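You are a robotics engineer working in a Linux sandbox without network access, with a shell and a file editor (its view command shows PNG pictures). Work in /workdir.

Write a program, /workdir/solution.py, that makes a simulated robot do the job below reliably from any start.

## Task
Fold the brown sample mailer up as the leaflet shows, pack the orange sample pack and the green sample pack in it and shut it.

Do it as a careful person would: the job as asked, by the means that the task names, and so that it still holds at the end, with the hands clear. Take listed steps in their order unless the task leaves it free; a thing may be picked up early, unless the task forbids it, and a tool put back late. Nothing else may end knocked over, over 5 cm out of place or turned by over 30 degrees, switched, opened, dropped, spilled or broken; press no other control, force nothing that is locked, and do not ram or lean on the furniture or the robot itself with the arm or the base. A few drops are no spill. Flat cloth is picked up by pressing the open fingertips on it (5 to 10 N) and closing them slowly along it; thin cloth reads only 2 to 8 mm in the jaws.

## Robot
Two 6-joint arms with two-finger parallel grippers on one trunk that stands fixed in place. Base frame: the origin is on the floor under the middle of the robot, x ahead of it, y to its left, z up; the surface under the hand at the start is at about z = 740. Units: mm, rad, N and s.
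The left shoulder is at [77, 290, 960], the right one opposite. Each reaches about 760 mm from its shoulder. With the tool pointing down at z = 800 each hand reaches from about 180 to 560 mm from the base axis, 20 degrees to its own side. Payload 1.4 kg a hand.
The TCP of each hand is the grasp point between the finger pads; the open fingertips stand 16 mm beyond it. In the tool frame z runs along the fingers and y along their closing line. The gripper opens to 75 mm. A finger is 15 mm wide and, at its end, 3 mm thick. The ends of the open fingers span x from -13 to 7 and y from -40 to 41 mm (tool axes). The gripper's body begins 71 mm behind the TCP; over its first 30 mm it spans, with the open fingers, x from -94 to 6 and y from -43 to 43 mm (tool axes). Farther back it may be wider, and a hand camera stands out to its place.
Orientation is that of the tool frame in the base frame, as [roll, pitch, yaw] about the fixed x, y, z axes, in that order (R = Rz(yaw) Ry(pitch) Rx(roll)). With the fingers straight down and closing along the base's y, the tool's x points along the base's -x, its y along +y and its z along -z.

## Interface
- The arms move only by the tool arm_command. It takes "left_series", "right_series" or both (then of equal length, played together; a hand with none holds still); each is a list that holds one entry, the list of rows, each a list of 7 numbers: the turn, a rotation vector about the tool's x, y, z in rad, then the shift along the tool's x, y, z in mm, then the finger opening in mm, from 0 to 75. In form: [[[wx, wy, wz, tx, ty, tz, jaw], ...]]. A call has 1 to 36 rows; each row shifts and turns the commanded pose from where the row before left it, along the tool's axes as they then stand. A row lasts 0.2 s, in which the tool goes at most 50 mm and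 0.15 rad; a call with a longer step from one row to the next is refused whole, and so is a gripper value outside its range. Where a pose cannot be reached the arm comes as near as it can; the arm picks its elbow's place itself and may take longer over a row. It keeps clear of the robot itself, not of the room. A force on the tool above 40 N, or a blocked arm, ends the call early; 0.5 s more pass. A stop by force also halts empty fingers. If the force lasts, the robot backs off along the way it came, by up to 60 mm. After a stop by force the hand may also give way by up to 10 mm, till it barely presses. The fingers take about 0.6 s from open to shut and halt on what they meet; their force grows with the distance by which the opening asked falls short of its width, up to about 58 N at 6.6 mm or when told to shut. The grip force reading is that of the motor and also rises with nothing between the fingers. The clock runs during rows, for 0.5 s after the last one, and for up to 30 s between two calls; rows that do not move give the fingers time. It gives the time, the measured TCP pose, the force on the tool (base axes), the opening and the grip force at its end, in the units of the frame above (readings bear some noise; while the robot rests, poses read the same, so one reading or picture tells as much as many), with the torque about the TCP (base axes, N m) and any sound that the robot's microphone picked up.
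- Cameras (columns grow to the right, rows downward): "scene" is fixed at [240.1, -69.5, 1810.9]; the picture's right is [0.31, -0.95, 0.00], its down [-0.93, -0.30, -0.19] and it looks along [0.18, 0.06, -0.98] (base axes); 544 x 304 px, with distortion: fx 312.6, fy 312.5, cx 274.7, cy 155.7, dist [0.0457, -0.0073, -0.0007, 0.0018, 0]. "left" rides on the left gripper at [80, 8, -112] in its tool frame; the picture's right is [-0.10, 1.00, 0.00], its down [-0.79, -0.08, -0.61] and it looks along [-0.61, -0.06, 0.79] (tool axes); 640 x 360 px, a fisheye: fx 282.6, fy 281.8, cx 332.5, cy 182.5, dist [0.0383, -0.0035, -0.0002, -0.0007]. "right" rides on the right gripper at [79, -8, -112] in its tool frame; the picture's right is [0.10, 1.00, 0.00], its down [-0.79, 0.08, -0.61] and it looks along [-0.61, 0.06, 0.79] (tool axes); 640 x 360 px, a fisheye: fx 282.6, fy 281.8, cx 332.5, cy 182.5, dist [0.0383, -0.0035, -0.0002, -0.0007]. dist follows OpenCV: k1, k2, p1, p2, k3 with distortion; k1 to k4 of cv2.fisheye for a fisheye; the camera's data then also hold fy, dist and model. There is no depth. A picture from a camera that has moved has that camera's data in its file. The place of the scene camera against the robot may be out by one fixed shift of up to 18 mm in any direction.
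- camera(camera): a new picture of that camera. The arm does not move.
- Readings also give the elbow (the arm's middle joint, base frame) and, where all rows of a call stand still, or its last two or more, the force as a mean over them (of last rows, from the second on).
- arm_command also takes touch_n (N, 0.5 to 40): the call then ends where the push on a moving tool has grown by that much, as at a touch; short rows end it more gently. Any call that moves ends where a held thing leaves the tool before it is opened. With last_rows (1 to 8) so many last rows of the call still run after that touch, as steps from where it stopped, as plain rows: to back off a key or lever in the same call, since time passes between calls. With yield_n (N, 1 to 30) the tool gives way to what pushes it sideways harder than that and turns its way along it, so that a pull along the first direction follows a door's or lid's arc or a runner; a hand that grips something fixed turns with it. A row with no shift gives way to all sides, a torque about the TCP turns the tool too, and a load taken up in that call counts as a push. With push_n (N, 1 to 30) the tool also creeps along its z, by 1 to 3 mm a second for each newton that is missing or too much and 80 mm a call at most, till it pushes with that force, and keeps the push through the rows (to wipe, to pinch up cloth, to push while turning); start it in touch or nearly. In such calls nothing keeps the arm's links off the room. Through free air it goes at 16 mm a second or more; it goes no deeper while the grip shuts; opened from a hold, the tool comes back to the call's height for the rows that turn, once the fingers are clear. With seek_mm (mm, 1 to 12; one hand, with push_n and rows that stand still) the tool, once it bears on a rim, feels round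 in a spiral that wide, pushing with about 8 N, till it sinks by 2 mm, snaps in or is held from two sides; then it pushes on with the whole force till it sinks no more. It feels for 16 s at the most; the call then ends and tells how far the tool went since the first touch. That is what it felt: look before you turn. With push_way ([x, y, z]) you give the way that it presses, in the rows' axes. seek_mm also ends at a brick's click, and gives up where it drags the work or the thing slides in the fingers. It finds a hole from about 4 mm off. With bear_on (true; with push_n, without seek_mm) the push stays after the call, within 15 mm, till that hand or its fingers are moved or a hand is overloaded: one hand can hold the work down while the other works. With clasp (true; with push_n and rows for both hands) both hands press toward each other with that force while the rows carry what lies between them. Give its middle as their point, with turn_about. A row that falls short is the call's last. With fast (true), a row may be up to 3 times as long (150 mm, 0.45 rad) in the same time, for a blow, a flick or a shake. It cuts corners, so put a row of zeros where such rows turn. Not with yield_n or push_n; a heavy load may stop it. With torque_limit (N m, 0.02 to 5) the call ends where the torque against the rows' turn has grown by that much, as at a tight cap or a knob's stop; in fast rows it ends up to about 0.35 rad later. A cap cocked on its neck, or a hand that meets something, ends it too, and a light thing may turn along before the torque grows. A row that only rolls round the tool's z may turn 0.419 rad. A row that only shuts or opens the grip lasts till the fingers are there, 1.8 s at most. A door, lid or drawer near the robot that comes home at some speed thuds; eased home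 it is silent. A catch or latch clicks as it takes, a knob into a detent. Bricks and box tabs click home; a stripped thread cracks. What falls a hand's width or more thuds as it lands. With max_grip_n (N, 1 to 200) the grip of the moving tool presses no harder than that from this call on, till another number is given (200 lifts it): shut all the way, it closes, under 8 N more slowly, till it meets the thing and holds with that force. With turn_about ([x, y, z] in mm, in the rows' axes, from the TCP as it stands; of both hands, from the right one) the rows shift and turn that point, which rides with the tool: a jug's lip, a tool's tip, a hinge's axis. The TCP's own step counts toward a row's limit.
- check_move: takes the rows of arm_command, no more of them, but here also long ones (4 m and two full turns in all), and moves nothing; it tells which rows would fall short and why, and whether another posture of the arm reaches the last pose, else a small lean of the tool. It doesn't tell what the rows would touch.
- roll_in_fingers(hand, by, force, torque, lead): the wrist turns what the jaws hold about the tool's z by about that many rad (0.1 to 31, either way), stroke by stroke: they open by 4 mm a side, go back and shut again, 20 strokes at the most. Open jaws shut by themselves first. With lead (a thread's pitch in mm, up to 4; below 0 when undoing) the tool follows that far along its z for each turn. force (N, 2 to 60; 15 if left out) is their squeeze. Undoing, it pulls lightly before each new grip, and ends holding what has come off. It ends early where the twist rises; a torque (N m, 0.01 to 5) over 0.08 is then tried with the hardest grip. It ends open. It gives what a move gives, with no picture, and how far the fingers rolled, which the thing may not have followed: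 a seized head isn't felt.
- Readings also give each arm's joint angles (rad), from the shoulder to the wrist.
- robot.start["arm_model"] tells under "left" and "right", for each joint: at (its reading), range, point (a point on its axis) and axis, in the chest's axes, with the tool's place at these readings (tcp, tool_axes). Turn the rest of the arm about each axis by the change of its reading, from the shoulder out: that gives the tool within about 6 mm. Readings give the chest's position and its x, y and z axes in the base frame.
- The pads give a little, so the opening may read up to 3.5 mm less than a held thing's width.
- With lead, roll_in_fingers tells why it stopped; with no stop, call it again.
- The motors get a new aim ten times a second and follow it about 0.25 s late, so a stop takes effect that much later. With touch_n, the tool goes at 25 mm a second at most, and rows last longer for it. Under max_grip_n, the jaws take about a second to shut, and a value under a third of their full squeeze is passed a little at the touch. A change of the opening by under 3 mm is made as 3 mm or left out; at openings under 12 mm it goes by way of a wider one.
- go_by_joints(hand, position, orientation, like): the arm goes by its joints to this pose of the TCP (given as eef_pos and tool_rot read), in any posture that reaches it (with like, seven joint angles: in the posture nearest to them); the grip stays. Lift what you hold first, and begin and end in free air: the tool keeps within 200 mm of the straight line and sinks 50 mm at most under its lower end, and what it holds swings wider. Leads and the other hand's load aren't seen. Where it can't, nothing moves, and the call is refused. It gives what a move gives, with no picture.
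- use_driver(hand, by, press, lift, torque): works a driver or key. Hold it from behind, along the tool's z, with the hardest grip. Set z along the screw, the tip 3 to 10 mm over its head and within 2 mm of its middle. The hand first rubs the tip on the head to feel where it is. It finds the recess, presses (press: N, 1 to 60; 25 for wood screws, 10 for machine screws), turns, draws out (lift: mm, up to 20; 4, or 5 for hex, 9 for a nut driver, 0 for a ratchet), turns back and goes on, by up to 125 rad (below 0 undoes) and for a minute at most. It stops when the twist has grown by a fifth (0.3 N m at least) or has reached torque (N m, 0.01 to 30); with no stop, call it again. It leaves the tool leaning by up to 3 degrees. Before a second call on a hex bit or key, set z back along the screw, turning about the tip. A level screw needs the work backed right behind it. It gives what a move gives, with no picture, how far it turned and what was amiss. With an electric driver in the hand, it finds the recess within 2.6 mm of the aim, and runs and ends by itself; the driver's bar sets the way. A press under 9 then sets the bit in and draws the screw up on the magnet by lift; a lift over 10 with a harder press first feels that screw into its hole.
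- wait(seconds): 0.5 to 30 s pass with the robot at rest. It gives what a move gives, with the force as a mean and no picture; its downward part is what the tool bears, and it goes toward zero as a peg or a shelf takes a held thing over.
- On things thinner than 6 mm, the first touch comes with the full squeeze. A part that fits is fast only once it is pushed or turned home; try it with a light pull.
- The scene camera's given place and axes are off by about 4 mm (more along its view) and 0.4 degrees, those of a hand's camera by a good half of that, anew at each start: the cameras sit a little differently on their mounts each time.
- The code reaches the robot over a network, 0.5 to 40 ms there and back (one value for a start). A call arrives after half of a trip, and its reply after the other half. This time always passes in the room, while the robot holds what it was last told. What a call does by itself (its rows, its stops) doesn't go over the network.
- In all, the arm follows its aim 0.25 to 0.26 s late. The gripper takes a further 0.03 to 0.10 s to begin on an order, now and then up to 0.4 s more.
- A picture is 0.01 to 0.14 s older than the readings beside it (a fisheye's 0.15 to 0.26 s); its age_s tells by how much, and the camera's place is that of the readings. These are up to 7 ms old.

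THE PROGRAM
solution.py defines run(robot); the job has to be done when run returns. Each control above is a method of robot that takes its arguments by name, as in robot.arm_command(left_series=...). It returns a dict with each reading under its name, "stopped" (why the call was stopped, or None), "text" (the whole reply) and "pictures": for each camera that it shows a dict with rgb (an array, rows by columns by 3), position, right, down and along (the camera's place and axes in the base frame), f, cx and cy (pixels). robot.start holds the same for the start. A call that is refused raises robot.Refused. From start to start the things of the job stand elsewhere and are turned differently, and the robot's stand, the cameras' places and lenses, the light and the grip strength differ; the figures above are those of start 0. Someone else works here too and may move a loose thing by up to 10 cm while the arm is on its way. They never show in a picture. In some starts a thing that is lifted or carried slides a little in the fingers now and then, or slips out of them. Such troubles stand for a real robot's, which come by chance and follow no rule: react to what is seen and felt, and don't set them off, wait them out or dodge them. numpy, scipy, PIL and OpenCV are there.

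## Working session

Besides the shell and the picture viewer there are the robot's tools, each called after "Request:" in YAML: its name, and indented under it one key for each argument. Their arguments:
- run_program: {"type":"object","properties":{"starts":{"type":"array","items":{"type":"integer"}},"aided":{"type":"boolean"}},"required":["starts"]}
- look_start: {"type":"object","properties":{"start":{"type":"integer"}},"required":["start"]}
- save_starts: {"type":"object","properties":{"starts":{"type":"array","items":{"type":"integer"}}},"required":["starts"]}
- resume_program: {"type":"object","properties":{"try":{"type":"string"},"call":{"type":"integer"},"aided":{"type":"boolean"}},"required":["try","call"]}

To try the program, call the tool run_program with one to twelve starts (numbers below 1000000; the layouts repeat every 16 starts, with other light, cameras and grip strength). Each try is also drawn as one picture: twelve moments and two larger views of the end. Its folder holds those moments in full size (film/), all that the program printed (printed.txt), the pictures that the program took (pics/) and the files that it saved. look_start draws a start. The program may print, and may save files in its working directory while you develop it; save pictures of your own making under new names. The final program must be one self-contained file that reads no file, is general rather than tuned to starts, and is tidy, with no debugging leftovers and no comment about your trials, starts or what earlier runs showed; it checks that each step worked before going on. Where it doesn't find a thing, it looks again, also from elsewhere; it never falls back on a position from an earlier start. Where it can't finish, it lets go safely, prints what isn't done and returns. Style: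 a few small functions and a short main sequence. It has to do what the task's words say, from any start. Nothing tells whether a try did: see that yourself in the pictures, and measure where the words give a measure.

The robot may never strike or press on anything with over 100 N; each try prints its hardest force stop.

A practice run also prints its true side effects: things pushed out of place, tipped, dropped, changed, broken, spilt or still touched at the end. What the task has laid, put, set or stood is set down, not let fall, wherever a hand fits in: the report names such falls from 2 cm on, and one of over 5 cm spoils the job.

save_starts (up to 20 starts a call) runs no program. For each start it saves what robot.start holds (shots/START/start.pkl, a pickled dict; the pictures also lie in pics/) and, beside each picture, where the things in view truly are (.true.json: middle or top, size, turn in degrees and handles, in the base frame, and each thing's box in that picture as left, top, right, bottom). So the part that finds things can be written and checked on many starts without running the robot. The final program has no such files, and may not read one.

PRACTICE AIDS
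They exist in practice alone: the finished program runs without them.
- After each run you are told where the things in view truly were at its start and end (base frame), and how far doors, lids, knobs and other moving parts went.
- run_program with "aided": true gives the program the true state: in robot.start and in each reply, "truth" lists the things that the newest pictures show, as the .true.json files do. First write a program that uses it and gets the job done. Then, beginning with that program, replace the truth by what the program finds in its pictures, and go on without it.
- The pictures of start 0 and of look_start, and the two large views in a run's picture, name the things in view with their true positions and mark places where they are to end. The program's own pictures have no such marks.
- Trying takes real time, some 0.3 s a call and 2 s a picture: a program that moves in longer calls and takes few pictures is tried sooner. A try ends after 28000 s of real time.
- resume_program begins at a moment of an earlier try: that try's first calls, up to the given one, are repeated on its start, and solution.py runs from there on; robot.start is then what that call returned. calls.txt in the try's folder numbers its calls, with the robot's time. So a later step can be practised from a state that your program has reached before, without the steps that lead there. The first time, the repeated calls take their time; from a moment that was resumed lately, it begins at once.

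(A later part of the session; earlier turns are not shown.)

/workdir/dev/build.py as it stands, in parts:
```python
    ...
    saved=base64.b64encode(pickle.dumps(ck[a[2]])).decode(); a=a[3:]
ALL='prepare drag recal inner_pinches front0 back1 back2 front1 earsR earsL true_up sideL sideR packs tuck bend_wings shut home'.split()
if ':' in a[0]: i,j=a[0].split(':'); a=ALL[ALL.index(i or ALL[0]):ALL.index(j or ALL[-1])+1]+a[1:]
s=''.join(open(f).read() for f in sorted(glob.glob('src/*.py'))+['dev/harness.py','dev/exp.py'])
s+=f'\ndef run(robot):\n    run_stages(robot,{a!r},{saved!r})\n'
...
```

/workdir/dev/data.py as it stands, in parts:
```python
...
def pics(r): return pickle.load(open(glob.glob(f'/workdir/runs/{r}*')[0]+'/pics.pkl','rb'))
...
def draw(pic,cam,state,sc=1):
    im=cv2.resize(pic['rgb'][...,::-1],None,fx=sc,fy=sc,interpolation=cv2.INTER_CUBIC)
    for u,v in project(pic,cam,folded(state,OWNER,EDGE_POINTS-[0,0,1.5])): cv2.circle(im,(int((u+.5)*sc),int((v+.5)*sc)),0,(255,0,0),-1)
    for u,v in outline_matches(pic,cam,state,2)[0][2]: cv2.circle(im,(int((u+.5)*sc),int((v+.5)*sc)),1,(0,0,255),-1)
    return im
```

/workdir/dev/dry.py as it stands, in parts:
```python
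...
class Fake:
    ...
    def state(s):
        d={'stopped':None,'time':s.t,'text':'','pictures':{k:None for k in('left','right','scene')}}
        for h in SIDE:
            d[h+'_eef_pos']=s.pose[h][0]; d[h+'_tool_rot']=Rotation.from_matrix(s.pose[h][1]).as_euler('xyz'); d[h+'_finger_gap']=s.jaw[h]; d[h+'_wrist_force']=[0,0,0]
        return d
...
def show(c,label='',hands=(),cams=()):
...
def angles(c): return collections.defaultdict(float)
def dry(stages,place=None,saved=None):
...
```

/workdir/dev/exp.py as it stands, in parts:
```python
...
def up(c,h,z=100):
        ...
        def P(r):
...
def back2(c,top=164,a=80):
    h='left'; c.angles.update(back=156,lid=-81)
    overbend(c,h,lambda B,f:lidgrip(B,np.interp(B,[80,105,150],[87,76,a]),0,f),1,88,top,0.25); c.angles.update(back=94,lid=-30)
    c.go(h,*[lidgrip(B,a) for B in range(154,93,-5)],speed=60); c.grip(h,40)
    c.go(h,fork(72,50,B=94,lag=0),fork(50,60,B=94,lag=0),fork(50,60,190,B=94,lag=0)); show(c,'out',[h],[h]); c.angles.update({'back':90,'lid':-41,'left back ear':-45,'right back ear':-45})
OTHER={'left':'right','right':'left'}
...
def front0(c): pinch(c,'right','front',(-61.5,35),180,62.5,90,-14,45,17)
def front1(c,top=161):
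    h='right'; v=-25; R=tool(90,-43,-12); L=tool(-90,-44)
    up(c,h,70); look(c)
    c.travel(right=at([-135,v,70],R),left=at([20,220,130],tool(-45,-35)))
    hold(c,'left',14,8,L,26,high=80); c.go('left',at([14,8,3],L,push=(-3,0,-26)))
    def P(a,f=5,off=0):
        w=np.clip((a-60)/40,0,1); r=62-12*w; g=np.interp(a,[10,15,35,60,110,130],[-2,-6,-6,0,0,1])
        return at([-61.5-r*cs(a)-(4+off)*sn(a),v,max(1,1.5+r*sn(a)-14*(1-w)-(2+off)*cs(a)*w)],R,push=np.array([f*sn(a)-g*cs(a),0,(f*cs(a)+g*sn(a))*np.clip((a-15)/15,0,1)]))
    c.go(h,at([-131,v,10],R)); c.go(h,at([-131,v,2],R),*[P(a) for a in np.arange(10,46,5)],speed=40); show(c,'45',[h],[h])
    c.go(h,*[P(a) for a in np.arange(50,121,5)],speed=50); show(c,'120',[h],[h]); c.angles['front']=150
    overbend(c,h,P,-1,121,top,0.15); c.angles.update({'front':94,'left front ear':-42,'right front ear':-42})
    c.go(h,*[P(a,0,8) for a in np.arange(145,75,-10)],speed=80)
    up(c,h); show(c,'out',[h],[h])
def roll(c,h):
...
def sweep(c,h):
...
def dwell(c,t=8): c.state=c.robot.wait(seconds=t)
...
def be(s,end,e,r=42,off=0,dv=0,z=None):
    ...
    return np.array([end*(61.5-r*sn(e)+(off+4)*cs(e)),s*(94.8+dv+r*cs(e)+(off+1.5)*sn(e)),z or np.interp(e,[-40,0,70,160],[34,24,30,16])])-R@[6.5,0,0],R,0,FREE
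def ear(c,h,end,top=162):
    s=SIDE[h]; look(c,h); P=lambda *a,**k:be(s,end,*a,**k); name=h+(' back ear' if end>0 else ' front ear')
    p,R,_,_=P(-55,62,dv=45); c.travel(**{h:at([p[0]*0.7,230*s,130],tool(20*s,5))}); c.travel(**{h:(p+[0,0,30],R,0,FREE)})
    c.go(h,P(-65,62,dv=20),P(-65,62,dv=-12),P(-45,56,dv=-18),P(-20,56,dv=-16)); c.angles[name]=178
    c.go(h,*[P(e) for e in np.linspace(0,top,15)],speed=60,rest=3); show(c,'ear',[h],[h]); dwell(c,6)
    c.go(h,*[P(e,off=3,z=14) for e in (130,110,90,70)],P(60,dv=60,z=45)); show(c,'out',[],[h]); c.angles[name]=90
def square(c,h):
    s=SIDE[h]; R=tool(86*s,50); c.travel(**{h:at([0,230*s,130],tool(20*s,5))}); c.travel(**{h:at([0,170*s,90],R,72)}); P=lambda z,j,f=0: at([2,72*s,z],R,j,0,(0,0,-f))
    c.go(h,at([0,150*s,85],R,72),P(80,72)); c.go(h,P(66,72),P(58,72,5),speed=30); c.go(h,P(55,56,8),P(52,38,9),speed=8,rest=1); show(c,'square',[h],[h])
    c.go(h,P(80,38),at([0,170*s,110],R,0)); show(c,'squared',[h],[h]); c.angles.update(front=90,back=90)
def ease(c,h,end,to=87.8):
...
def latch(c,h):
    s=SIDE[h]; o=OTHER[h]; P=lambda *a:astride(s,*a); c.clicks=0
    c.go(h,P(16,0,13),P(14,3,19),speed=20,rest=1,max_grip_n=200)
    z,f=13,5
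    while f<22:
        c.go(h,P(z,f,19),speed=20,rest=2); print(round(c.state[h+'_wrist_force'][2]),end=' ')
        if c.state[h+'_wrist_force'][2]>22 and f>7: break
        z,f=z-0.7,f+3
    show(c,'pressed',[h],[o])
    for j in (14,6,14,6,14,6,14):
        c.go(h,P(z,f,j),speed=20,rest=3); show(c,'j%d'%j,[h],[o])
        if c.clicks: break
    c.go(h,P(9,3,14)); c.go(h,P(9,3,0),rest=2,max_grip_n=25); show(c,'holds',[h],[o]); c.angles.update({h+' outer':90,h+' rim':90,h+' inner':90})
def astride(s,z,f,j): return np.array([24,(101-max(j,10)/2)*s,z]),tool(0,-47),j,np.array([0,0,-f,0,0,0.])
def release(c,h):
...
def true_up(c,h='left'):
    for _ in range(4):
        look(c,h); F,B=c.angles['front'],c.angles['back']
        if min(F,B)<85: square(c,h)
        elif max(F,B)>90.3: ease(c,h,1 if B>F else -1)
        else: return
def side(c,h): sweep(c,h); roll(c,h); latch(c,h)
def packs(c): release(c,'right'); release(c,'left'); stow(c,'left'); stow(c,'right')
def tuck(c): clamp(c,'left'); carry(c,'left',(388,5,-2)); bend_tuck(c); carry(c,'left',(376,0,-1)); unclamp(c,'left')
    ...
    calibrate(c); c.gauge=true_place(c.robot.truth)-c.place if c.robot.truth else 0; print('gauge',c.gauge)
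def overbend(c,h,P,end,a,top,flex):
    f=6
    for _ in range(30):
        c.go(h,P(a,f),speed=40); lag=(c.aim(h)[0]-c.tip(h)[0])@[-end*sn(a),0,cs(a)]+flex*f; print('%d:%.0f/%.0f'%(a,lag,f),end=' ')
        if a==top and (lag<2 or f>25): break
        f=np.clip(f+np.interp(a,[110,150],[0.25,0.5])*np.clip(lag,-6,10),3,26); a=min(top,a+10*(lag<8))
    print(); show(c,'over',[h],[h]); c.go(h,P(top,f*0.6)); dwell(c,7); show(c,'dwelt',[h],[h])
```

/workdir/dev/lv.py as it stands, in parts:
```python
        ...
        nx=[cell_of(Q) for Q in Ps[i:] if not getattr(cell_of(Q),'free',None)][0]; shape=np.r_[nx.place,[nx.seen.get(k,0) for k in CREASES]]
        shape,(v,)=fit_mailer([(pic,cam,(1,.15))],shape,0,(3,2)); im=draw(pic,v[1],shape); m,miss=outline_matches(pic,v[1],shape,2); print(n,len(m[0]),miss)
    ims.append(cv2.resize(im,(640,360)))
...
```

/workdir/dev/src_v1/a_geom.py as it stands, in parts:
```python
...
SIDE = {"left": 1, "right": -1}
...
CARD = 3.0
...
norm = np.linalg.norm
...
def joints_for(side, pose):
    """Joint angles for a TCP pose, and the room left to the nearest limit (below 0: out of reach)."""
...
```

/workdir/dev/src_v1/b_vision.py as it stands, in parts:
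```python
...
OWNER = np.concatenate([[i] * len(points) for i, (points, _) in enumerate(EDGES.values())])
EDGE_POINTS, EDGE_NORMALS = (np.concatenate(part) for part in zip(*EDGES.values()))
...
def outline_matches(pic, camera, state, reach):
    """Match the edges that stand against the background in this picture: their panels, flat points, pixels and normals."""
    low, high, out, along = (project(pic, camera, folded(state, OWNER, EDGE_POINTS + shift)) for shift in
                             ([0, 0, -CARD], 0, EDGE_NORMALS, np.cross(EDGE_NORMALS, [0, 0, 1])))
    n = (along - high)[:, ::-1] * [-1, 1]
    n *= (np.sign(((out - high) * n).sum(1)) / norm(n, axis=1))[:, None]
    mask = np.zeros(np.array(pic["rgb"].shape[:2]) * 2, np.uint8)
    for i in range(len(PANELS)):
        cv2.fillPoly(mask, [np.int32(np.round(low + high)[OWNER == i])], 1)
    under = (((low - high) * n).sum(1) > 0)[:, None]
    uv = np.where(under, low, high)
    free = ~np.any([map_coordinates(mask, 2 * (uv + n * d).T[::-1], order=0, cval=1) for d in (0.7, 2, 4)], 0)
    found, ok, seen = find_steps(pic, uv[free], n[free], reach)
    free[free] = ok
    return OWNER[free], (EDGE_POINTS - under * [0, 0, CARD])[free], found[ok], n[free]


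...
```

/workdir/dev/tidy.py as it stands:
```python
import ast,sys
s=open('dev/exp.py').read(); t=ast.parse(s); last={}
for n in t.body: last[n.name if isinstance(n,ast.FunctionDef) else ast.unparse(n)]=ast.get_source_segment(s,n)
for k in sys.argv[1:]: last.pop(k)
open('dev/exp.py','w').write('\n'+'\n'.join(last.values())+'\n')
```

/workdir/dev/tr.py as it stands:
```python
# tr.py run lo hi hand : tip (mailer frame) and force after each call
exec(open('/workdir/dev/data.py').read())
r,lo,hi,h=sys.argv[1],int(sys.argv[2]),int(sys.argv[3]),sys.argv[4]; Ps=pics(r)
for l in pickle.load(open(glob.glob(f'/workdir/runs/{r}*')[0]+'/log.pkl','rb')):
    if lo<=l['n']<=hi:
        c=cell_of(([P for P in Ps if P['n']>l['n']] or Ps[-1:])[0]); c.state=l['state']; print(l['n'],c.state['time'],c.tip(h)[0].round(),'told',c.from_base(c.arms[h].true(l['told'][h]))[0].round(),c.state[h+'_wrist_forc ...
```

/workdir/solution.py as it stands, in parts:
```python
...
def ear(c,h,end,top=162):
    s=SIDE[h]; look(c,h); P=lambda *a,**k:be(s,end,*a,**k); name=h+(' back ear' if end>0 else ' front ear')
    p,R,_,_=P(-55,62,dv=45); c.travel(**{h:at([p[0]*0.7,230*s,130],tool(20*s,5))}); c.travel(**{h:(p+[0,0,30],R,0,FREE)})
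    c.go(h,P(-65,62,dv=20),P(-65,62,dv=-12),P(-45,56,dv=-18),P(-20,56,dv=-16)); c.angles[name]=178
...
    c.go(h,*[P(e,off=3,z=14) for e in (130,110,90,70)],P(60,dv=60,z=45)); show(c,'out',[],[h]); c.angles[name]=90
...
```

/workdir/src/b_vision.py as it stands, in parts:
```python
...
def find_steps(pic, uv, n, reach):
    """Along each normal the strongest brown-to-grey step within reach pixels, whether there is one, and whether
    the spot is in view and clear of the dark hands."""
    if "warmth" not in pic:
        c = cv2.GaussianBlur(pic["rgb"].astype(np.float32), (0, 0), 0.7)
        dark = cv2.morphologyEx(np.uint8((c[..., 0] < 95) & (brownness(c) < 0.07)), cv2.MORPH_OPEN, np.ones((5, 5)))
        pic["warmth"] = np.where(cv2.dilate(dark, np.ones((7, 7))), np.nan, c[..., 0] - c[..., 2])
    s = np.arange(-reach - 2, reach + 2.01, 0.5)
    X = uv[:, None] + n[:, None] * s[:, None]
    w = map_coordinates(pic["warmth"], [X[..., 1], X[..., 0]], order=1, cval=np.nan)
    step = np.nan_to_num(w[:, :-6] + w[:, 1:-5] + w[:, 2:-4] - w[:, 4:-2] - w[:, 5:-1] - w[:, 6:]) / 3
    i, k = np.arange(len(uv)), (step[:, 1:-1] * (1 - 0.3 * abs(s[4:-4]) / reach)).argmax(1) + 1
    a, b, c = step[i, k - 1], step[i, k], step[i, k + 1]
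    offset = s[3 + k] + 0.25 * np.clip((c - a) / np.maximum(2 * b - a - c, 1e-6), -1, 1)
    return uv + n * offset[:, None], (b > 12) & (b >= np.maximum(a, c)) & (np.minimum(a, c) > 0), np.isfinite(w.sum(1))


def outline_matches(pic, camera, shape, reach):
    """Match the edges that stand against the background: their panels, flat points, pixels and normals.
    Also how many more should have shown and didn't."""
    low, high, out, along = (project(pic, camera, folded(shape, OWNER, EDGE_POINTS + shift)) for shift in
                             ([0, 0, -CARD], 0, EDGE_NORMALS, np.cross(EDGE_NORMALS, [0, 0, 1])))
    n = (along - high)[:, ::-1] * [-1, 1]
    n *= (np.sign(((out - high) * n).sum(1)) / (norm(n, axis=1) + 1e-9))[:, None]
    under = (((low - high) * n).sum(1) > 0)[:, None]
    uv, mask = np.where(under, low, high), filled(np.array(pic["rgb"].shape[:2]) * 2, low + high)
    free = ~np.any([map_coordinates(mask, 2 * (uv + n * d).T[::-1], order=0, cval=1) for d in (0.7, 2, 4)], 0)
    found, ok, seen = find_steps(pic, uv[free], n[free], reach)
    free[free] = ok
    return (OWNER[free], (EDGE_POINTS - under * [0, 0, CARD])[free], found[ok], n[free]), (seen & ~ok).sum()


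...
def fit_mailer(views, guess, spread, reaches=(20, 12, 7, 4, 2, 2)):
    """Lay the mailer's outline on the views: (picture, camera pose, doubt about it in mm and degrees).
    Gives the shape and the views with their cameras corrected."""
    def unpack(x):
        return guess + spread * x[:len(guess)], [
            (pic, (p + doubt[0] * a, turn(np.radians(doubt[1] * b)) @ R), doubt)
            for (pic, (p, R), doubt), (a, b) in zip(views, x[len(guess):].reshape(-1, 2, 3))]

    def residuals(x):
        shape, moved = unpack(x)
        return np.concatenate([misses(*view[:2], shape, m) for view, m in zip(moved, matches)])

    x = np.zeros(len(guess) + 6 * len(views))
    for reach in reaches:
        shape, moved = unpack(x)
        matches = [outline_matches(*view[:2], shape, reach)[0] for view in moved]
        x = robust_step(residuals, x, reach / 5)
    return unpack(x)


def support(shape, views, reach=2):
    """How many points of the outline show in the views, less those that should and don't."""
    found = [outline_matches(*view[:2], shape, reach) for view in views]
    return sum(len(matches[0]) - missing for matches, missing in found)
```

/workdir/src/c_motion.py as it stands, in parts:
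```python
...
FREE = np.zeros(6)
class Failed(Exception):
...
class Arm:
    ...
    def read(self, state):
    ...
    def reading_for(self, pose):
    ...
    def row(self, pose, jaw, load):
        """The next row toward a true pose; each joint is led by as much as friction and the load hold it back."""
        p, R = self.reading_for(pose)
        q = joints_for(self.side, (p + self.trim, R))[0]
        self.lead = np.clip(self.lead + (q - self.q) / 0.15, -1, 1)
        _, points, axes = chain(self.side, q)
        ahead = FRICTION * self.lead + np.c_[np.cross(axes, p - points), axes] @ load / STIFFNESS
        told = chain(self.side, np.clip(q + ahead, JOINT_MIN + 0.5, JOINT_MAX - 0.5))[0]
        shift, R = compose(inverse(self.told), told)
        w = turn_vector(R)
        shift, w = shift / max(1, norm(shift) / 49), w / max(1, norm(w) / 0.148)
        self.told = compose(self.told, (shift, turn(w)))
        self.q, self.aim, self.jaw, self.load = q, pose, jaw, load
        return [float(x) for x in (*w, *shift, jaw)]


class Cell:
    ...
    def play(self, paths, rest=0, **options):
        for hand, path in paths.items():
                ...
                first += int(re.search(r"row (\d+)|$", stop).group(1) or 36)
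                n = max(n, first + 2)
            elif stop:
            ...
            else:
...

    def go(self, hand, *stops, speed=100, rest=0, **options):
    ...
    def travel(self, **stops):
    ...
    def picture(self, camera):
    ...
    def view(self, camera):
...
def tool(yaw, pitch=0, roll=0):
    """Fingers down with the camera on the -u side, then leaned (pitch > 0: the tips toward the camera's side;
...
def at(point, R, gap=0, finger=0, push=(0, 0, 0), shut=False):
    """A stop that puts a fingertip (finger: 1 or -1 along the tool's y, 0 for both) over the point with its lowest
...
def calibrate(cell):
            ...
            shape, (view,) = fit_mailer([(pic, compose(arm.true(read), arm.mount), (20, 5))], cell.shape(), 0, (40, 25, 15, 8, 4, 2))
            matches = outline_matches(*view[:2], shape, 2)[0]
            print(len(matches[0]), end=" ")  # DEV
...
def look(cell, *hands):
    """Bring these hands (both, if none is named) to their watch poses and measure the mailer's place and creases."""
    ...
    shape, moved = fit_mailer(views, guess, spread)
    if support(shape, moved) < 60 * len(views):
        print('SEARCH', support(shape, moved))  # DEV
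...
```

```bash
cd /workdir && cp dev/exp.py /tmp/exp_keep.py && python3 - <<'E'
s=open('dev/exp.py').read()
s=s.replace("    c.go(h,*[P(e) for e in np.linspace(0,top,15)],speed=60,rest=3); show(c,'ear',[h],[h]); dwell(c,6)","""    for e in np.linspace(0,top,15)[:9*(end>0)]: c.go(h,P(e),speed=60); show(c,'e%d'%e,[h],[h])
    c.go(h,*[P(e) for e in np.linspace(0,top,15)[9*(end>0):]],speed=60,rest=3); show(c,'ear',[h],[h]); dwell(c,6)""")
open('dev/exp.py','w').write(s)
E
NODRY=1 python3 dev/build.py -r 103_start10 earsR earsL; cp /tmp/exp_keep.py dev/exp.py
```

```text
resume 103_start10 call 314
```

Request:
resume_program:
  try: "103_start10"
  call: 314
  aided: true

```text
start 10: the program ran to its end; ended at 573 s after 48 calls; force stops 0; side effects: sample mailer is still touched; picture: runs/104_start10/film.png
truly, at the start (base frame, mm): brown sample mailer middle [390.0, 101.0, 741.0], turned -78.0 degrees; orange sample pack middle [412.0, 478.0, 749.0], turned 130.0 degrees; brown sample mailer inside top [394.0, 102.0, 743.0], turned -78.0 degrees; green sample pack middle [466.0, -183.0, 749.0], turned 16.0 degrees; brown sample mailer right front ear middle [327.0, -39.0, 741.0], turned to -0.0 degrees (shut 90.0, open 0.0); brown sample mailer left outer wall middle [362.0, 228.0, 741.0], turned to 0.0 degrees (shut 90.0, open 0.0); brown sample mailer left wall top middle [355.0, 262.0, 741.0], turned to 0.0 degrees (shut 90.0, open 0.0); brown sample mailer left front ear middle [275.0, 200.0, 741.0], turned to -0.0 degrees (shut 90.0, open 0.0); brown sample mailer left inner wall middle [347.0, 295.0, 741.0], turned to 0.0 degrees (shut 90.0, open 0.0); brown sample mailer front wall middle [300.0, 81.0, 741.0], turned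 to 0.0 degrees (shut 90.0, open 0.0); brown sample mailer right outer wall middle [419.0, -26.0, 741.0], turned to 0.0 degrees (shut 90.0, open 0.0); brown sample mailer right wall top middle [426.0, -60.0, 741.0], turned to 0.0 degrees (shut 90.0, open 0.0); brown sample mailer left back ear middle [454.0, 240.0, 741.0], turned to 0.0 degrees (shut 90.0, open 0.0); brown sample mailer right inner wall middle [433.0, -94.0, 741.0], turned to 0.0 degrees (shut 90.0, open 0.0); brown sample mailer back wall middle [481.0, 121.0, 741.0], turned to -0.0 degrees (shut 90.0, open 0.0); brown sample mailer right back ear middle [506.0, 1.0, 741.0], turned to 0.0 degrees (shut 90.0, open 0.0)
truly, at the end (base frame, mm): brown sample mailer middle [389.0, -1.0, 741.0], turned -90.0 degrees; orange sample pack middle [376.0, 442.0, 749.0], turned 0.0 degrees; brown sample mailer inside top [393.0, -1.0, 743.0], turned -90.0 degrees; brown sample mailer left inner wall middle [390.0, 197.0, 750.0], turned to 15.8 degrees (shut 90.0, open 0.0); brown sample mailer left wall top middle [390.0, 164.0, 742.0], turned to -0.9 degrees (shut 90.0, open 0.0); brown sample mailer right front ear middle [349.0, -94.0, 776.0], turned to 93.1 degrees (shut 90.0, open 0.0); brown sample mailer right back ear middle [428.0, -96.0, 776.0], turned to 91.3 degrees (shut 90.0, open 0.0); brown sample mailer front wall middle [322.0, -1.0, 772.0], turned to 79.4 degrees (shut 90.0, open 0.0); brown sample mailer back wall middle [456.0, -2.0, 773.0], turned to 80.9 degrees (shut 90.0, open 0.0); brown sample mailer left outer wall middle [390.0, 129.0, 742.0], turned to 0.1 degrees (shut 90.0, open 0.0); brown sample mailer right outer wall middle [389.0, -131.0, 742.0], turned to 0.1 degrees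 (shut 90.0, open 0.0); brown sample mailer left back ear middle [429.0, 95.0, 776.0], turned to 87.1 degrees (shut 90.0, open 0.0); brown sample mailer left front ear middle [350.0, 91.0, 776.0], turned to 95.0 degrees (shut 90.0, open 0.0); brown sample mailer right wall top middle [389.0, -166.0, 742.0], turned to -1.0 degrees (shut 90.0, open 0.0); brown sample mailer left lid wing middle [508.0, 109.0, 843.0], turned to 1.4 degrees (shut 90.0, open 0.0); brown sample mailer lid middle [507.0, -2.0, 842.0], turned to -41.2 degrees (shut 90.0, open 0.0)
truly, parts that move: brown sample mailer right front ear turns from 90 (shut) to 0 (open) degrees: -0 at the start, -27.9 to 158.3 on the way, 93.1 at the end; brown sample mailer left outer wall turns from 90 (shut) to 0 (open) degrees: 0 at the start, 0 to 0.1 on the way, 0.1 at the end; brown sample mailer left wall top turns from 90 (shut) to 0 (open) degrees: 0 at the start, -0.9 to 0 on the way, -0.9 at the end; brown sample mailer left front ear turns from 90 (shut) to 0 (open) degrees: -0 at the start, -27.9 to 161.4 on the way, 95 at the end; brown sample mailer left inner wall turns from 90 (shut) to 0 (open) degrees: 0 at the start, 0 to 19 on the way, 15.8 at the end; brown sample mailer front wall turns from 90 (shut) to 0 (open) degrees: 0 at the start, 0 to 146.9 on the way, 79.4 at the end; brown sample mailer right outer wall turns from 90 (shut) to 0 (open) degrees: 0 at the start, 0 to 0.1 on the way, 0.1 at the end; brown sample mailer right wall top turns from 90 (shut) to 0 (open) degrees: 0 at the start, -1 to 0 on the way, -1 at the end
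out: |box [0.6 0.3 0.1] z0 t0| Li=15 Rt=-1 F=79 B=80 LFe=95 RFe=93 LBe=87 RBe=91 lid=-41 Lw=1
362 after earsL: |box [0.6 0.3 0.1] z0 t0| Li=15 Rt=-1 F=79 B=80 LFe=95 RFe=93 LBe=87 RBe=91 lid=-41 Lw=1
```

```bash
cd /workdir && python3 dev/p.py 104 earsL earsL ' e[0-9]|ear|out'
```

```text
# 104_start10
329 ear: L[-43 62 13] e[1 2 0] f[3 0 -2] Li=19 Ri=17 F=79 B=82 LFe=161 RFe=93 LBe=-44 RBe=91 lid=-40
332 out: LFe=95
340 e0: L[68 142 22] e[4 0 2] f[-3 -1 2] B=88 LBe=3
342 e11: L[55 142 21] e[0 0 0] f[4 2 -2] LBe=16
344 e23: L[49 140 22] e[1 1 0] f[5 0 -3] LBe=26
346 e34: L[41 137 23] e[2 1 -1] f[4 1 -3] LBe=36
348 e46: L[30 132 24] e[-3 2 0] f[3 2 -1] LBe=50
350 e57: L[25 126 26] e[-2 2 1] f[4 0 -2] LBe=59
352 e69: L[20 119 26] e[-4 2 0] f[3 0 -2] LBe=69
354 e81: L[17 111 25] e[-5 3 0] f[3 1 -2] LBe=78
356 e92: L[16 102 23] e[-5 2 0] f[4 1 -1] LBe=88
358 ear: L[43 62 13] e[-4 1 0] f[-3 1 2] B=80 LBe=147
361 out: Li=15 LBe=87
```

```bash
cd /workdir && python3 - <<'E'
s=open('dev/exp.py').read()
s=s.replace("def overbend(c,h,P,end,a,top,flex):","def overbend(c,h,P,end,a,top,flex,most):").replace("(lag<2 or f>25)","(lag<2 or f>=most)").replace("-6,10),3,26)","-6,10),3,most)").replace("1,88,top,0.25)","1,88,top,0.25,24)").replace("-1,121,top,0.15)","-1,121,top,0.15,17)").replace("def front1(c,top=161)","def front1(c,top=156)").replace("{'front':94,'left front ear':-42,'right front ear':-42}","{'front':90,'left front ear':-24,'right front ear':-24}")
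s+='''def ear(c,h,end,top=162):
    s=SIDE[h]; P=lambda *a,**k:be(s,end,*a,**k); name=h+(' back ear' if end>0 else ' front ear')
    for _ in range(3):
        p,R,_,_=P(-55,62,dv=45); c.travel(**{h:at([p[0]*0.7,230*s,130],tool(20*s,5))}); c.travel(**{h:(p+[0,0,30],R,0,FREE)})
        c.go(h,P(-65,62,dv=20),P(-65,62,dv=-12),P(-45,56,dv=-18),P(-20,56,dv=-18),speed=70); c.angles[name]=178
        c.go(h,*[P(e,np.interp(e,[30,70],[38,42])) for e in np.linspace(0,top,28)],speed=50,rest=3); show(c,'ear',[h],[h]); dwell(c,5)
        c.go(h,*[P(e,off=3,z=16) for e in (130,110,90,70)],P(60,dv=60,z=50)); c.angles[name]=90; look(c,h)
        if c.angles[name]>70: return
def ears(c,h): look(c,h); ear(c,h,-1); ear(c,h,1)
'''
s=s.replace("        if c.clicks: break\n","        if c.clicks: break\n    else: raise Failed('no click')\n").replace("        else: return\n","        else: return\n    raise Failed('not square')\n")
open('dev/exp.py','w').write(s)
s=open('src/b_vision.py').read()
s=s[:s.index('def support(')]+'''def support(shape, views, reach=2):
    """How many points of the outline show in the views."""
    return sum(len(outline_matches(*view[:2], shape, reach)[0]) for view in views)
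'''
s=s.replace('''    """Along each normal the strongest brown-to-grey step within reach pixels, whether there is one, and whether
    the spot is in view and clear of the dark hands."""''','''    """Along each normal the strongest brown-to-grey step within reach pixels, and whether there is one."""''')
s=s.replace(", np.isfinite(w.sum(1))"," & np.isfinite(w.sum(1))" if 0 else "")
s=s.replace('''flat points, pixels and normals.
    Also how many more should have shown and didn't."""''','''flat points, pixels and normals."""''').replace("found, ok, seen = ","found, ok = ").replace("return (OWNER[free], (EDGE_POINTS - under * [0, 0, CARD])[free], found[ok], n[free]), (seen & ~ok).sum()","return OWNER[free], (EDGE_POINTS - under * [0, 0, CARD])[free], found[ok], n[free]").replace("shape, reach)[0] for view in moved","shape, reach) for view in moved")
open('src/b_vision.py','w').write(s)
s=open('src/c_motion.py').read()
s=s.replace("matches = outline_matches(*view[:2], shape, 2)[0]","matches = outline_matches(*view[:2], shape, 2)").replace("< 60 * len(views)","< 80 * len(views)")
open('src/c_motion.py','w').write(s)
E
sed -i 's/outline_matches(pic,cam,state,2)\[0\]\[2\]/outline_matches(pic,cam,state,2)[2]/' dev/data.py; sed -i 's/m,miss=outline_matches(pic,v\[1\],shape,2); print(n,len(m\[0\]),miss)/print(n,support(shape,[v]))/' dev/lv.py
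python3 dev/tidy.py press_wall; python3 dev/build.py -r 102_start10 back2 front1: | grep -E "resume|body|room|cam|arm|table|time" | cut -c1-150
```

```text
resume 102_start10 call 259Traceback (most recent call last):
  File "/workdir/dev/build.py", line 13, in <module>
    G={'__name__':'x'}; exec(open('dev/dry.py').read(),G); G['dry']([k for k in a if k not in('prepare','recal')],(380,0,0),saved)
                                                           ~~~~~~~~^^^^^^^^^^^^^^^^^^^^^^^^^^^^^^^^^^^^^^^^^^^^^^^^^^^^^^^^^^^^^^^
  File "<string>", line 52, in dry
  File "<string>", line 1, in <module>
  File "<string>", line 214, in sideL
  File "<string>", line 209, in side
  File "<string>", line 110, in latch
x.Failed: no click
```

Request:
resume_program:
  try: "102_start10"
  call: 259
  aided: true

```text
start 10: the program ran to its end; ended at 632 s after 147 calls; force stops 0; side effects: sample mailer is still touched; sample mailer left roll is still touched; picture: runs/105_start10/film.png
truly, at the start (base frame, mm): brown sample mailer middle [390.0, 101.0, 741.0], turned -78.0 degrees; orange sample pack middle [412.0, 478.0, 749.0], turned 130.0 degrees; brown sample mailer inside top [394.0, 102.0, 743.0], turned -78.0 degrees; green sample pack middle [466.0, -183.0, 749.0], turned 16.0 degrees; brown sample mailer right front ear middle [327.0, -39.0, 741.0], turned to -0.0 degrees (shut 90.0, open 0.0); brown sample mailer left outer wall middle [362.0, 228.0, 741.0], turned to 0.0 degrees (shut 90.0, open 0.0); brown sample mailer left wall top middle [355.0, 262.0, 741.0], turned to 0.0 degrees (shut 90.0, open 0.0); brown sample mailer left front ear middle [275.0, 200.0, 741.0], turned to -0.0 degrees (shut 90.0, open 0.0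); brown sample mailer left inner wall middle [347.0, 295.0, 741.0], turned to 0.0 degrees (shut 90.0, open 0.0); brown sample mailer front wall middle [300.0, 81.0, 741.0], turned to 0.0 degrees (shut 90.0, open 0.0); brown sample mailer right outer wall middle [419.0, -26.0, 741.0], turned to 0.0 degrees (shut 90.0, open 0.0); brown sample mailer right wall top middle [426.0, -60.0, 741.0], turned to 0.0 degrees (shut 90.0, open 0.0); brown sample mailer left back ear middle [454.0, 240.0, 741.0], turned to 0.0 degrees (shut 90.0, open 0.0); brown sample mailer right inner wall middle [433.0, -94.0, 741.0], turned to 0.0 degrees (shut 90.0, open 0.0); brown sample mailer back wall middle [481.0, 121.0, 741.0], turned to -0.0 degrees (shut 90.0, open 0.0); brown sample mailer right back ear middle [506.0, 1.0, 741.0], turned to 0.0 degrees (shut 90.0, open 0.0)
truly, at the end (base frame, mm): brown sample mailer middle [390.0, -1.0, 741.0], turned -90.0 degrees; orange sample pack middle [376.0, 442.0, 749.0], turned 0.0 degrees; brown sample mailer inside top [394.0, -1.0, 743.0], turned -90.0 degrees; green sample pack middle [402.0, -377.0, 749.0], turned 0.0 degrees; brown sample mailer left outer wall middle [391.0, 98.0, 773.0], turned to 89.9 degrees (shut 90.0, open 0.0); brown sample mailer left inner wall middle [391.0, 91.0, 776.0], turned to 109.1 degrees (shut 90.0, open 0.0); brown sample mailer left back ear middle [426.0, 94.0, 773.0], turned to 89.6 degrees (shut 90.0, open 0.0); brown sample mailer left wall top middle [391.0, 94.0, 806.0], turned to 69.5 degrees (shut 90.0, open 0.0); brown sample mailer left front ear middle [355.0, 95.0, 773.0], turned to 89.6 degrees (shut 90.0, open 0.0); brown sample mailer right front ear middle [354.0, -95.0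, 773.0], turned to 91.7 degrees (shut 90.0, open 0.0); brown sample mailer right back ear middle [425.0, -95.0, 773.0], turned to 91.6 degrees (shut 90.0, open 0.0); brown sample mailer front wall middle [327.0, 0.0, 773.0], turned to 87.0 degrees (shut 90.0, open 0.0); brown sample mailer back wall middle [453.0, -1.0, 773.0], turned to 86.9 degrees (shut 90.0, open 0.0); brown sample mailer right outer wall middle [389.0, -131.0, 742.0], turned to 0.1 degrees (shut 90.0, open 0.0); brown sample mailer left lid wing middle [498.0, 109.0, 848.0], turned to 1.3 degrees (shut 90.0, open 0.0); brown sample mailer right wall top middle [389.0, -166.0, 742.0], turned to -1.0 degrees (shut 90.0, open 0.0)
truly, parts that move: brown sample mailer right front ear turns from 90 (shut) to 0 (open) degrees: -0 at the start, -27.9 to 156.6 on the way, 91.7 at the end; brown sample mailer left outer wall turns from 90 (shut) to 0 (open) degrees: 0 at the start, 0 to 90.5 on the way, 89.9 at the end; brown sample mailer left wall top turns from 90 (shut) to 0 (open) degrees: 0 at the start, -0.7 to 76.9 on the way, 69.5 at the end; brown sample mailer left front ear turns from 90 (shut) to 0 (open) degrees: -0 at the start, -27.9 to 161.8 on the way, 89.6 at the end; brown sample mailer left inner wall turns from 90 (shut) to 0 (open) degrees: 0 at the start, 0 to 129.3 on the way, 109.1 at the end; brown sample mailer front wall turns from 90 (shut) to 0 (open) degrees: 0 at the start, 0 to 146.6 on the way, 87 at the end; brown sample mailer right outer wall turns from 90 (shut) to 0 (open) degrees: 0 at the start, 0 to 0.1 on the way, 0.1 at the end; brown sample mailer right wall top turns from 90 (shut) to 0 (open) degrees: 0 at the start, -1 to 0 on the way, -1 at the end
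n_stages_
  File "<string>", line 1, in <module>
  File "solution.py", line 872, in sideL
  File "solution.py", line 867, in side
  File "solution.py", line 768, in latch
<run_path>.Failed: no click
```

```bash
cd /workdir && python3 dev/p.py 105 front1 home
```

```text
# 105_start10
264 LOOK [379 -5 0] moved [-7 -3 0] s501 err[2 0 1] F=14 B=89 lid=-39 LBe=-46 Li=18 RBe=-46 Ri=15
267 hold: L[-1 15 -6] e[-15 7 -13] f[1 3 29] |[2 -1 0]| Li=19 F=13 B=89 LBe=-45 RBe=-45 lid=-39
271 45: R[-108 -27 36] e[0 -2 0] f[-9 -2 -3] |[2 -1 0]| F=39
273 120: R[-38 -26 51] e[2 -1 1] f[-6 -2 3] |[2 -1 0]| F=118
121:-1/6 131:-1/6 141:1/5 151:5/6 156:6/9 156:5/12 156:5/14 156:5/17 156:5/17
283 over: R[-24 -21 28] e[-7 4 0] f[-9 2 16] |[2 -1 0]| F=146 LFe=-27 RFe=-27
286 dwelt: R[-24 -19 29] e[-7 6 0] f[-9 -2 13] |[2 -1 0]|
289 out: R[-76 -22 104] e[2 3 4] f[1 -1 -2] |[2 -1 0]| F=87 LFe=-13 RFe=-13
293 LOOK [379 -5 0] s250 err[2 -1 0] F=88 LFe=-22(-13) RFe=-13
298 ear: R[-42 -62 12] e[1 -1 -1] f[4 -2 -2] |[2 -1 0]| Ri=17 F=81 RFe=156
303 LOOK [381 -4 0] moved [2 1 0] s235 err[0 -2 0] F=82 LFe=-20(-13)
308 ear: R[44 -62 13] e[-3 -1 0] f[-4 -2 2] |[0 -2 0]| B=82 RFe=91 RBe=155
313 LOOK [380 -4 0] s299 err[0 -2 0] B=82 LFe=-18(-13) RBe=85(92)
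319 LOOK [380 -5 0] s561 LFe=-13 RBe=85(92)
321 hold: R[-12 -36 -4] e[-12 -10 -11] f[-2 -1 29] RBe=91
324 LOOK [381 -6 0] s339 RBe=85(92)
329 ear: L[-43 61 12] e[1 0 -1] f[3 0 -3] LFe=161
334 LOOK [380 -6 0] s343 LFe=87(95) RBe=85(92)
339 ear: L[44 60 14] e[-2 -1 1] f[-3 2 2] B=79 LFe=95 LBe=148
344 LOOK [380 -6 0] s346 LFe=87(95) RBe=85(92)
348 LOOK [380 -6 0] s364 LFe=87(95) RBe=85(92)
354 square: L[-8 72 57] e[-10 0 0] f[-4 4 13] g38/1 F=92 B=82 LBe=87
356 squared: L[3 170 116] e[3 0 1] f[-4 -1 2] F=87
359 LOOK [381 -6 0] s323 F=87 LFe=87(94) RBe=85(92)
365 square: L[-10 73 57] e[-12 1 0] f[-2 3 14] g38/2 F=92 B=86
367 squared: L[1 170 118] e[1 0 3] f[-3 -2 1] F=87
370 LOOK [381 -5 0] s297 B=87 LFe=86(94) RBe=85(92)
374 LOOK [381 -6 0] s344 LFe=86(94) LBe=84 RBe=85(92)
383 under: L[-5 223 5] e[-2 0 -1] f[2 1 -2]
385 up: L[12 107 110] e[-4 0 -4] f[0 1 2] Lo=69 Lt=8 Li=33
387 260: L[26 90 30] e[6 -4 5] f[-5 2 6] g14/14 Lo=90 Lt=39 Li=129 LFe=90 LBe=90
15 18 25 392 pressed: L[27 88 14] e[3 -3 2] f[-5 2 25] g19/0 Lt=76 Li=93
394 j14: L[25 91 13] e[1 -3 1] f[-1 -2 24] g16/13 Li=97
396 j6: L[26 93 14] e[2 -3 2] f[-3 0 18] g9/26 Lt=71 Li=108
398 j14: L[26 91 14] e[2 -3 2] f[-2 1 18] g14/0
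400 j6: L[25 93 13] e[1 -3 2] f[1 -1 17] g9/27
402 j14: L[25 90 13] e[1 -4 1] f[-4 3 22] g14/0
404 j6: L[25 92 14] e[1 -4 2] f[3 0 17] g9/32
406 j14: L[25 90 13] e[1 -4 1] f[-4 3 23] g14/0
<run_path>.Failed: no click
```

```bash
cd /workdir && python3 dev/tr.py 099_start0 357 362 left | cut -c1-260; python3 - <<'E'
import pickle
for r,lo in (('105_start10',392),('099_start0',350)):
  for P in pickle.load(open(f'/workdir/runs/{r}/pics.pkl','rb')):
    if P['n']>=lo: print(P['n'],[t['now'] for n in('left outer wall','left wall top','left inner wall') for t in P['truth'] if t['name'][20:]==n],end='; ')
  print()
E
```

```text
357 536.7 [25. 97. 13.] told [  2. 108.  -7.] [-3.6, 1.7, 28.9] 10.9 
359 538.1 [24. 95. 13.] told [  1. 108.  -8.] [-6.2, 4.6, 28.1] 14.0 
361 539.6 [27. 97. 18.] told [  2. 108.  -7.] [-2.7, 0.0, 18.6] 8.7 stopped in row 4 (left hand): the held thing left the tool; the commanded pose is now the measured one
362 540.6 [27. 96. 19.] told [ -0. 109. -10.] [-3.3, 2.0, 13.9] 8.7 stopped in row 2 (left hand): the force on the tool passed its limit at 45 N (the readings are from after the stop); the commanded pose is now the measured one
392 [89.1, 76.9, 93.4]; 394 [89.3, 74.4, 97.4]; 396 [89.9, 71.7, 108.4]; 398 [89.8, 69.5, 109.1]; 400 [89.9, 70.8, 109.3]; 402 [89.9, 69.5, 109.1]; 404 [89.9, 70.4, 109.7]; 406 [89.9, 69.5, 109.1]; 
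350 [89.1, 78.0, 91.7]; 352 [89.2, 75.9, 95.1]; 354 [89.6, 70.5, 105.1]; 356 [89.8, 70.0, 105.5]; 358 [89.8, 69.7, 107.5]; 360 [89.8, 69.8, 107.4]; 
```

```bash
cd /workdir && python3 - <<'E'
s=open('src/c_motion.py').read()
s=s.replace("""        p, R = self.reading_for(pose)
        q = joints_for(self.side, (p + self.trim""","""        load = self.load + (load - self.load) / max(1, norm((load - self.load)[:3]) / 8)
        p, R = self.reading_for(pose)
        q = joints_for(self.side, (p + self.trim""").replace("n = max(n, first + 2)","n = max(n, first + 4)")
open('src/c_motion.py','w').write(s)
s=open('dev/dry.py').read()
s=s.replace("d={'stopped':None,","d={'stopped':None,'heard':'click',")
open('dev/dry.py','w').write(s)
E
cat >> dev/exp.py <<'E'
def latch(c,h):
    s=SIDE[h]; o=OTHER[h]; P=lambda *a:astride(s,*a); c.clicks=0
    c.go(h,P(16,0,13),P(14,3,19),speed=20,rest=1,max_grip_n=200); z,f=13,5
    for want in (22,26,29,31):
        while f<28:
            c.go(h,P(z,f,19),speed=20,rest=2,max_grip_n=200); print(round(c.state[h+'_wrist_force'][2]),end=' ')
            if c.state[h+'_wrist_force'][2]>want and f>7: break
            z,f=max(10,z-0.7),f+2.5
        show(c,'pressed %d'%f,[h],[o])
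        for j,g in ((14,200),(0,40),(0,20),(0,10),(0,6),(14,200)):
            c.go(h,P(z,f+2,j),speed=20,rest=4,max_grip_n=g); show(c,'j%d/%d'%(j,g),[h],[o]); print([angles(c).get(h[0].upper()+k,0)*10 for k in 'oti'])
            if c.clicks: break
        if c.clicks: break
    else: raise Failed('no click')
    c.go(h,P(9,3,14)); c.go(h,P(9,3,0),rest=2,max_grip_n=25); show(c,'holds',[h],[o]); c.angles.update({h+' outer':90,h+' rim':90,h+' inner':90})
def rollL(c): sweep(c,'left'); roll(c,'left')
def rollR(c): up(c,'right',110); sweep(c,'right'); roll(c,'right')
def latchL(c): latch(c,'left')
def latchR(c): latch(c,'right')
E
python3 dev/tidy.py side sideL sideR; sed -i 's/sideL sideR/rollL latchL rollR latchR/' dev/build.py; python3 dev/build.py -r 105_start10 true_up rollL: | grep -E "resume|body|room|cam|arm|table|time" | cut -c1-150
```

```text
resume 105_start10 call 371
under {arm: -1, armtrue: 6, rfin:right inner: 0}
raised {roomr: 3, rfin:tuck: -3}
open {roomr: 3}
time 286
```

Request:
resume_program:
  try: "105_start10"
  call: 371
  aided: true

```text
start 10: the program ran to its end; ended at 670 s after 80 calls; force stops 0; side effects: sample mailer is still touched; sample mailer left side is still touched; sample mailer left roll is still touched; picture: runs/106_start10/film.png
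truly, at the start (base frame, mm): brown sample mailer middle [390.0, 101.0, 741.0], turned -78.0 degrees; orange sample pack middle [412.0, 478.0, 749.0], turned 130.0 degrees; brown sample mailer inside top [394.0, 102.0, 743.0], turned -78.0 degrees; green sample pack middle [466.0, -183.0, 749.0], turned 16.0 degrees; brown sample mailer right front ear middle [327.0, -39.0, 741.0], turned to -0.0 degrees (shut 90.0, open 0.0); brown sample mailer left outer wall middle [362.0, 228.0, 741.0], turned to 0.0 degrees (shut 90.0, open 0.0); brown sample mailer left wall top middle [355.0, 262.0, 741.0], turned to 0.0 degrees (shut 90.0, open 0.0); brown sample mailer left front ear middle [275.0, 200.0, 741.0], turned to -0.0 degrees (shut 90.0, open 0.0); brown sample mailer left inner wall middle [347.0, 295.0, 741.0], turned to 0.0 degrees (shut 90.0, open 0.0); brown sample mailer front wall middle [300.0, 81.0, 741.0], turned to 0.0 degrees (shut 90.0, open 0.0); brown sample mailer right outer wall middle [419.0, -26.0, 741.0], turned to 0.0 degrees (shut 90.0, open 0.0); brown sample mailer right wall top middle [426.0, -60.0, 741.0], turned to 0.0 degrees (shut 90.0, open 0.0); brown sample mailer left back ear middle [454.0, 240.0, 741.0], turned to 0.0 degrees (shut 90.0, open 0.0); brown sample mailer right inner wall middle [433.0, -94.0, 741.0], turned to 0.0 degrees (shut 90.0, open 0.0); brown sample mailer back wall middle [481.0, 121.0, 741.0], turned to -0.0 degrees (shut 90.0, open 0.0); brown sample mailer right back ear middle [506.0, 1.0, 741.0], turned to 0.0 degrees (shut 90.0, open 0.0)
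truly, at the end (base frame, mm): brown sample mailer middle [390.0, -1.0, 741.0], turned -91.0 degrees; orange sample pack middle [376.0, 442.0, 749.0], turned 0.0 degrees; brown sample mailer inside top [394.0, -1.0, 743.0], turned -91.0 degrees; green sample pack middle [402.0, -377.0, 749.0], turned 0.0 degrees; brown sample mailer left outer wall middle [391.0, 98.0, 773.0], turned to 89.9 degrees (shut 90.0, open 0.0); brown sample mailer left inner wall middle [391.0, 91.0, 776.0], turned to 109.1 degrees (shut 90.0, open 0.0); brown sample mailer left back ear middle [427.0, 94.0, 773.0], turned to 89.6 degrees (shut 90.0, open 0.0); brown sample mailer left wall top middle [391.0, 95.0, 806.0], turned to 69.5 degrees (shut 90.0, open 0.0); brown sample mailer left front ear middle [356.0, 95.0, 773.0], turned to 89.6 degrees (shut 90.0, open 0.0); brown sample mailer right front ear middle [354.0, -94.0, 773.0], turned to 91.7 degrees (shut 90.0, open 0.0); brown sample mailer right back ear middle [425.0, -95.0, 773.0], turned to 91.6 degrees (shut 90.0, open 0.0); brown sample mailer front wall middle [327.0, 0.0, 773.0], turned to 86.9 degrees (shut 90.0, open 0.0); brown sample mailer back wall middle [454.0, -1.0, 773.0], turned to 86.8 degrees (shut 90.0, open 0.0); brown sample mailer right outer wall middle [389.0, -131.0, 742.0], turned to 0.1 degrees (shut 90.0, open 0.0); brown sample mailer left lid wing middle [499.0, 109.0, 848.0], turned to 1.3 degrees (shut 90.0, open 0.0); brown sample mailer right wall top middle [389.0, -165.0, 742.0], turned to -1.0 degrees (shut 90.0, open 0.0)
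truly, parts that move: brown sample mailer right front ear turns from 90 (shut) to 0 (open) degrees: -0 at the start, -27.9 to 156.6 on the way, 91.7 at the end; brown sample mailer left outer wall turns from 90 (shut) to 0 (open) degrees: 0 at the start, 0 to 90.4 on the way, 89.9 at the end; brown sample mailer left wall top turns from 90 (shut) to 0 (open) degrees: 0 at the start, -0.7 to 76.7 on the way, 69.5 at the end; brown sample mailer left front ear turns from 90 (shut) to 0 (open) degrees: -0 at the start, -27.9 to 161.8 on the way, 89.6 at the end; brown sample mailer left inner wall turns from 90 (shut) to 0 (open) degrees: 0 at the start, 0 to 124 on the way, 109.1 at the end; brown sample mailer front wall turns from 90 (shut) to 0 (open) degrees: 0 at the start, 0 to 146.6 on the way, 86.9 at the end; brown sample mailer right outer wall turns from 90 (shut) to 0 (open) degrees: 0 at the start, 0 to 0.1 on the way, 0.1 at the end; brown sample mailer right wall top turns from 90 (shut) to 0 (open) degrees: 0 at the start, -1 to 0 on the way, -1 at the end
:
  File "solution.py", line 649, in run_stages_
  File "<string>", line 1, in <module>
  File "solution.py", line 884, in latchL
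  File "solution.py", line 770, in latch
<run_path>.Failed: no click
```

```bash
cd /workdir && python3 dev/p.py 106 latchL home
```

```text
# 106_start10
13 22 27 394 pressed 10: L[26 89 13] e[2 -2 2] f[-6 2 27] g19/2 Lo=89 Lt=76 Li=93 F=87 B=86 LFe=90 RFe=91 LBe=89 RBe=91
396 j14/200: L[25 91 13] e[1 -3 1] f[-8 2 22] g15/12 Lt=72 Li=100
[895, 728, 1000]
398 j0/40: L[24 94 12] e[0 -2 1] f[-2 -3 21] g9/36 Li=108
[899, 713, 1089]
400 j0/20: L[24 94 13] e[0 -2 1] f[-1 -3 19] g9/36
[899, 713, 1088]
402 j0/10: L[24 94 13] e[0 -2 1] f[0 -2 19] g9/36
[899, 714, 1088]
404 j0/6: L[24 94 13] e[0 -2 1] f[-1 -2 19] g9/37
[899, 714, 1087]
406 j14/200: L[24 91 12] e[0 -3 0] f[-4 4 25] g14/1 Lt=69
[900, 693, 1093]
26 28 409 pressed 12: L[24 90 10] e[0 -1 -1] f[-4 1 28] g19/0
411 j14/200: L[22 94 9] e[-2 0 -2] f[-4 1 27] g14/1
[899, 694, 1092]
413 j0/40: L[23 95 11] e[-1 -1 0] f[-4 0 26] g9/37
[901, 702, 1099]
415 j0/20: L[23 95 11] e[-1 -1 0] f[-4 0 26] g9/37
[900, 704, 1097]
417 j0/10: L[24 95 11] e[0 -1 0] f[-4 0 25] g9/37
[900, 705, 1096]
419 j0/6: L[24 94 11] e[0 -2 0] f[-4 1 26] g9/37
[900, 705, 1096]
421 j14/200: L[23 92 9] e[-1 -2 -2] f[-5 2 27] g14/0
[898, 696, 1090]
26 31 424 pressed 15: L[22 92 8] e[-2 0 -3] f[-5 2 31] g19/1
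426 j14/200: L[21 94 7] e[-3 0 -3] f[-2 1 27] g14/0 F=86
[899, 695, 1090]
428 j0/40: L[21 96 8] e[-3 0 -2] f[0 -1 25] g9/37
[900, 701, 1100]
430 j0/20: L[21 96 8] e[-3 0 -2] f[0 0 26] g9/37
[900, 701, 1099]
432 j0/10: L[21 96 8] e[-3 0 -2] f[-1 0 26] g9/36
[900, 702, 1099]
434 j0/6: L[21 96 8] e[-3 0 -2] f[-1 0 26] g9/36
[900, 703, 1098]
436 j14/200: L[20 93 7] e[-4 -1 -4] f[-2 2 26] g14/0
[899, 695, 1090]
29 33 439 pressed 17: L[20 93 6] e[-4 1 -4] f[-5 3 33] g19/1
441 j14/200: L[21 95 6] e[-3 1 -4] f[-2 1 33] g14/1
[899, 695, 1090]
443 j0/40: L[22 96 7] e[-2 0 -3] f[-6 2 30] g9/37
[900, 704, 1097]
445 j0/20: L[22 96 7] e[-2 0 -3] f[-6 2 30] g9/36
[900, 705, 1096]
447 j0/10: L[22 96 7] e[-2 0 -3] f[-6 2 31] g9/36
[900, 706, 1095]
449 j0/6: L[22 96 7] e[-2 0 -3] f[-6 1 28] g9/36
[900, 706, 1095]
451 j14/200: L[20 94 6] e[-4 0 -4] f[-3 3 33] g14/1
[899, 695, 1091]
<run_path>.Failed: no click
```

```bash
cd /workdir && python3 - <<'E'
s=open('dev/exp.py').read()
s=s.replace("((14,200),(0,40),(0,20),(0,10),(0,6),(14,200))","((14,200),(0,7),(14,200),(0,12),(14,200),(0,20),(14,200),(0,7),(14,200),(0,40),(10,200),(13,200))").replace("for want in (22,26,29,31):","for want in (24,):").replace("rest=4,max_grip_n=g)","rest=7,max_grip_n=g)")
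s=s.replace("show(c,'j%d/%d'%(j,g),[h],[o]); print([angles(c).get(h[0].upper()+k,0)*10 for k in 'oti'])","c.picture(o); show(c,'j%d/%d '%(j,g)+str([angles(c).get(h[0].upper()+k,0)*10 for k in 'oti']),[h])")
open('dev/exp.py','w').write(s)
E
NODRY=1 python3 dev/build.py -r 106_start10 rollL latchL:
```

```text
resume 106_start10 call 389
```

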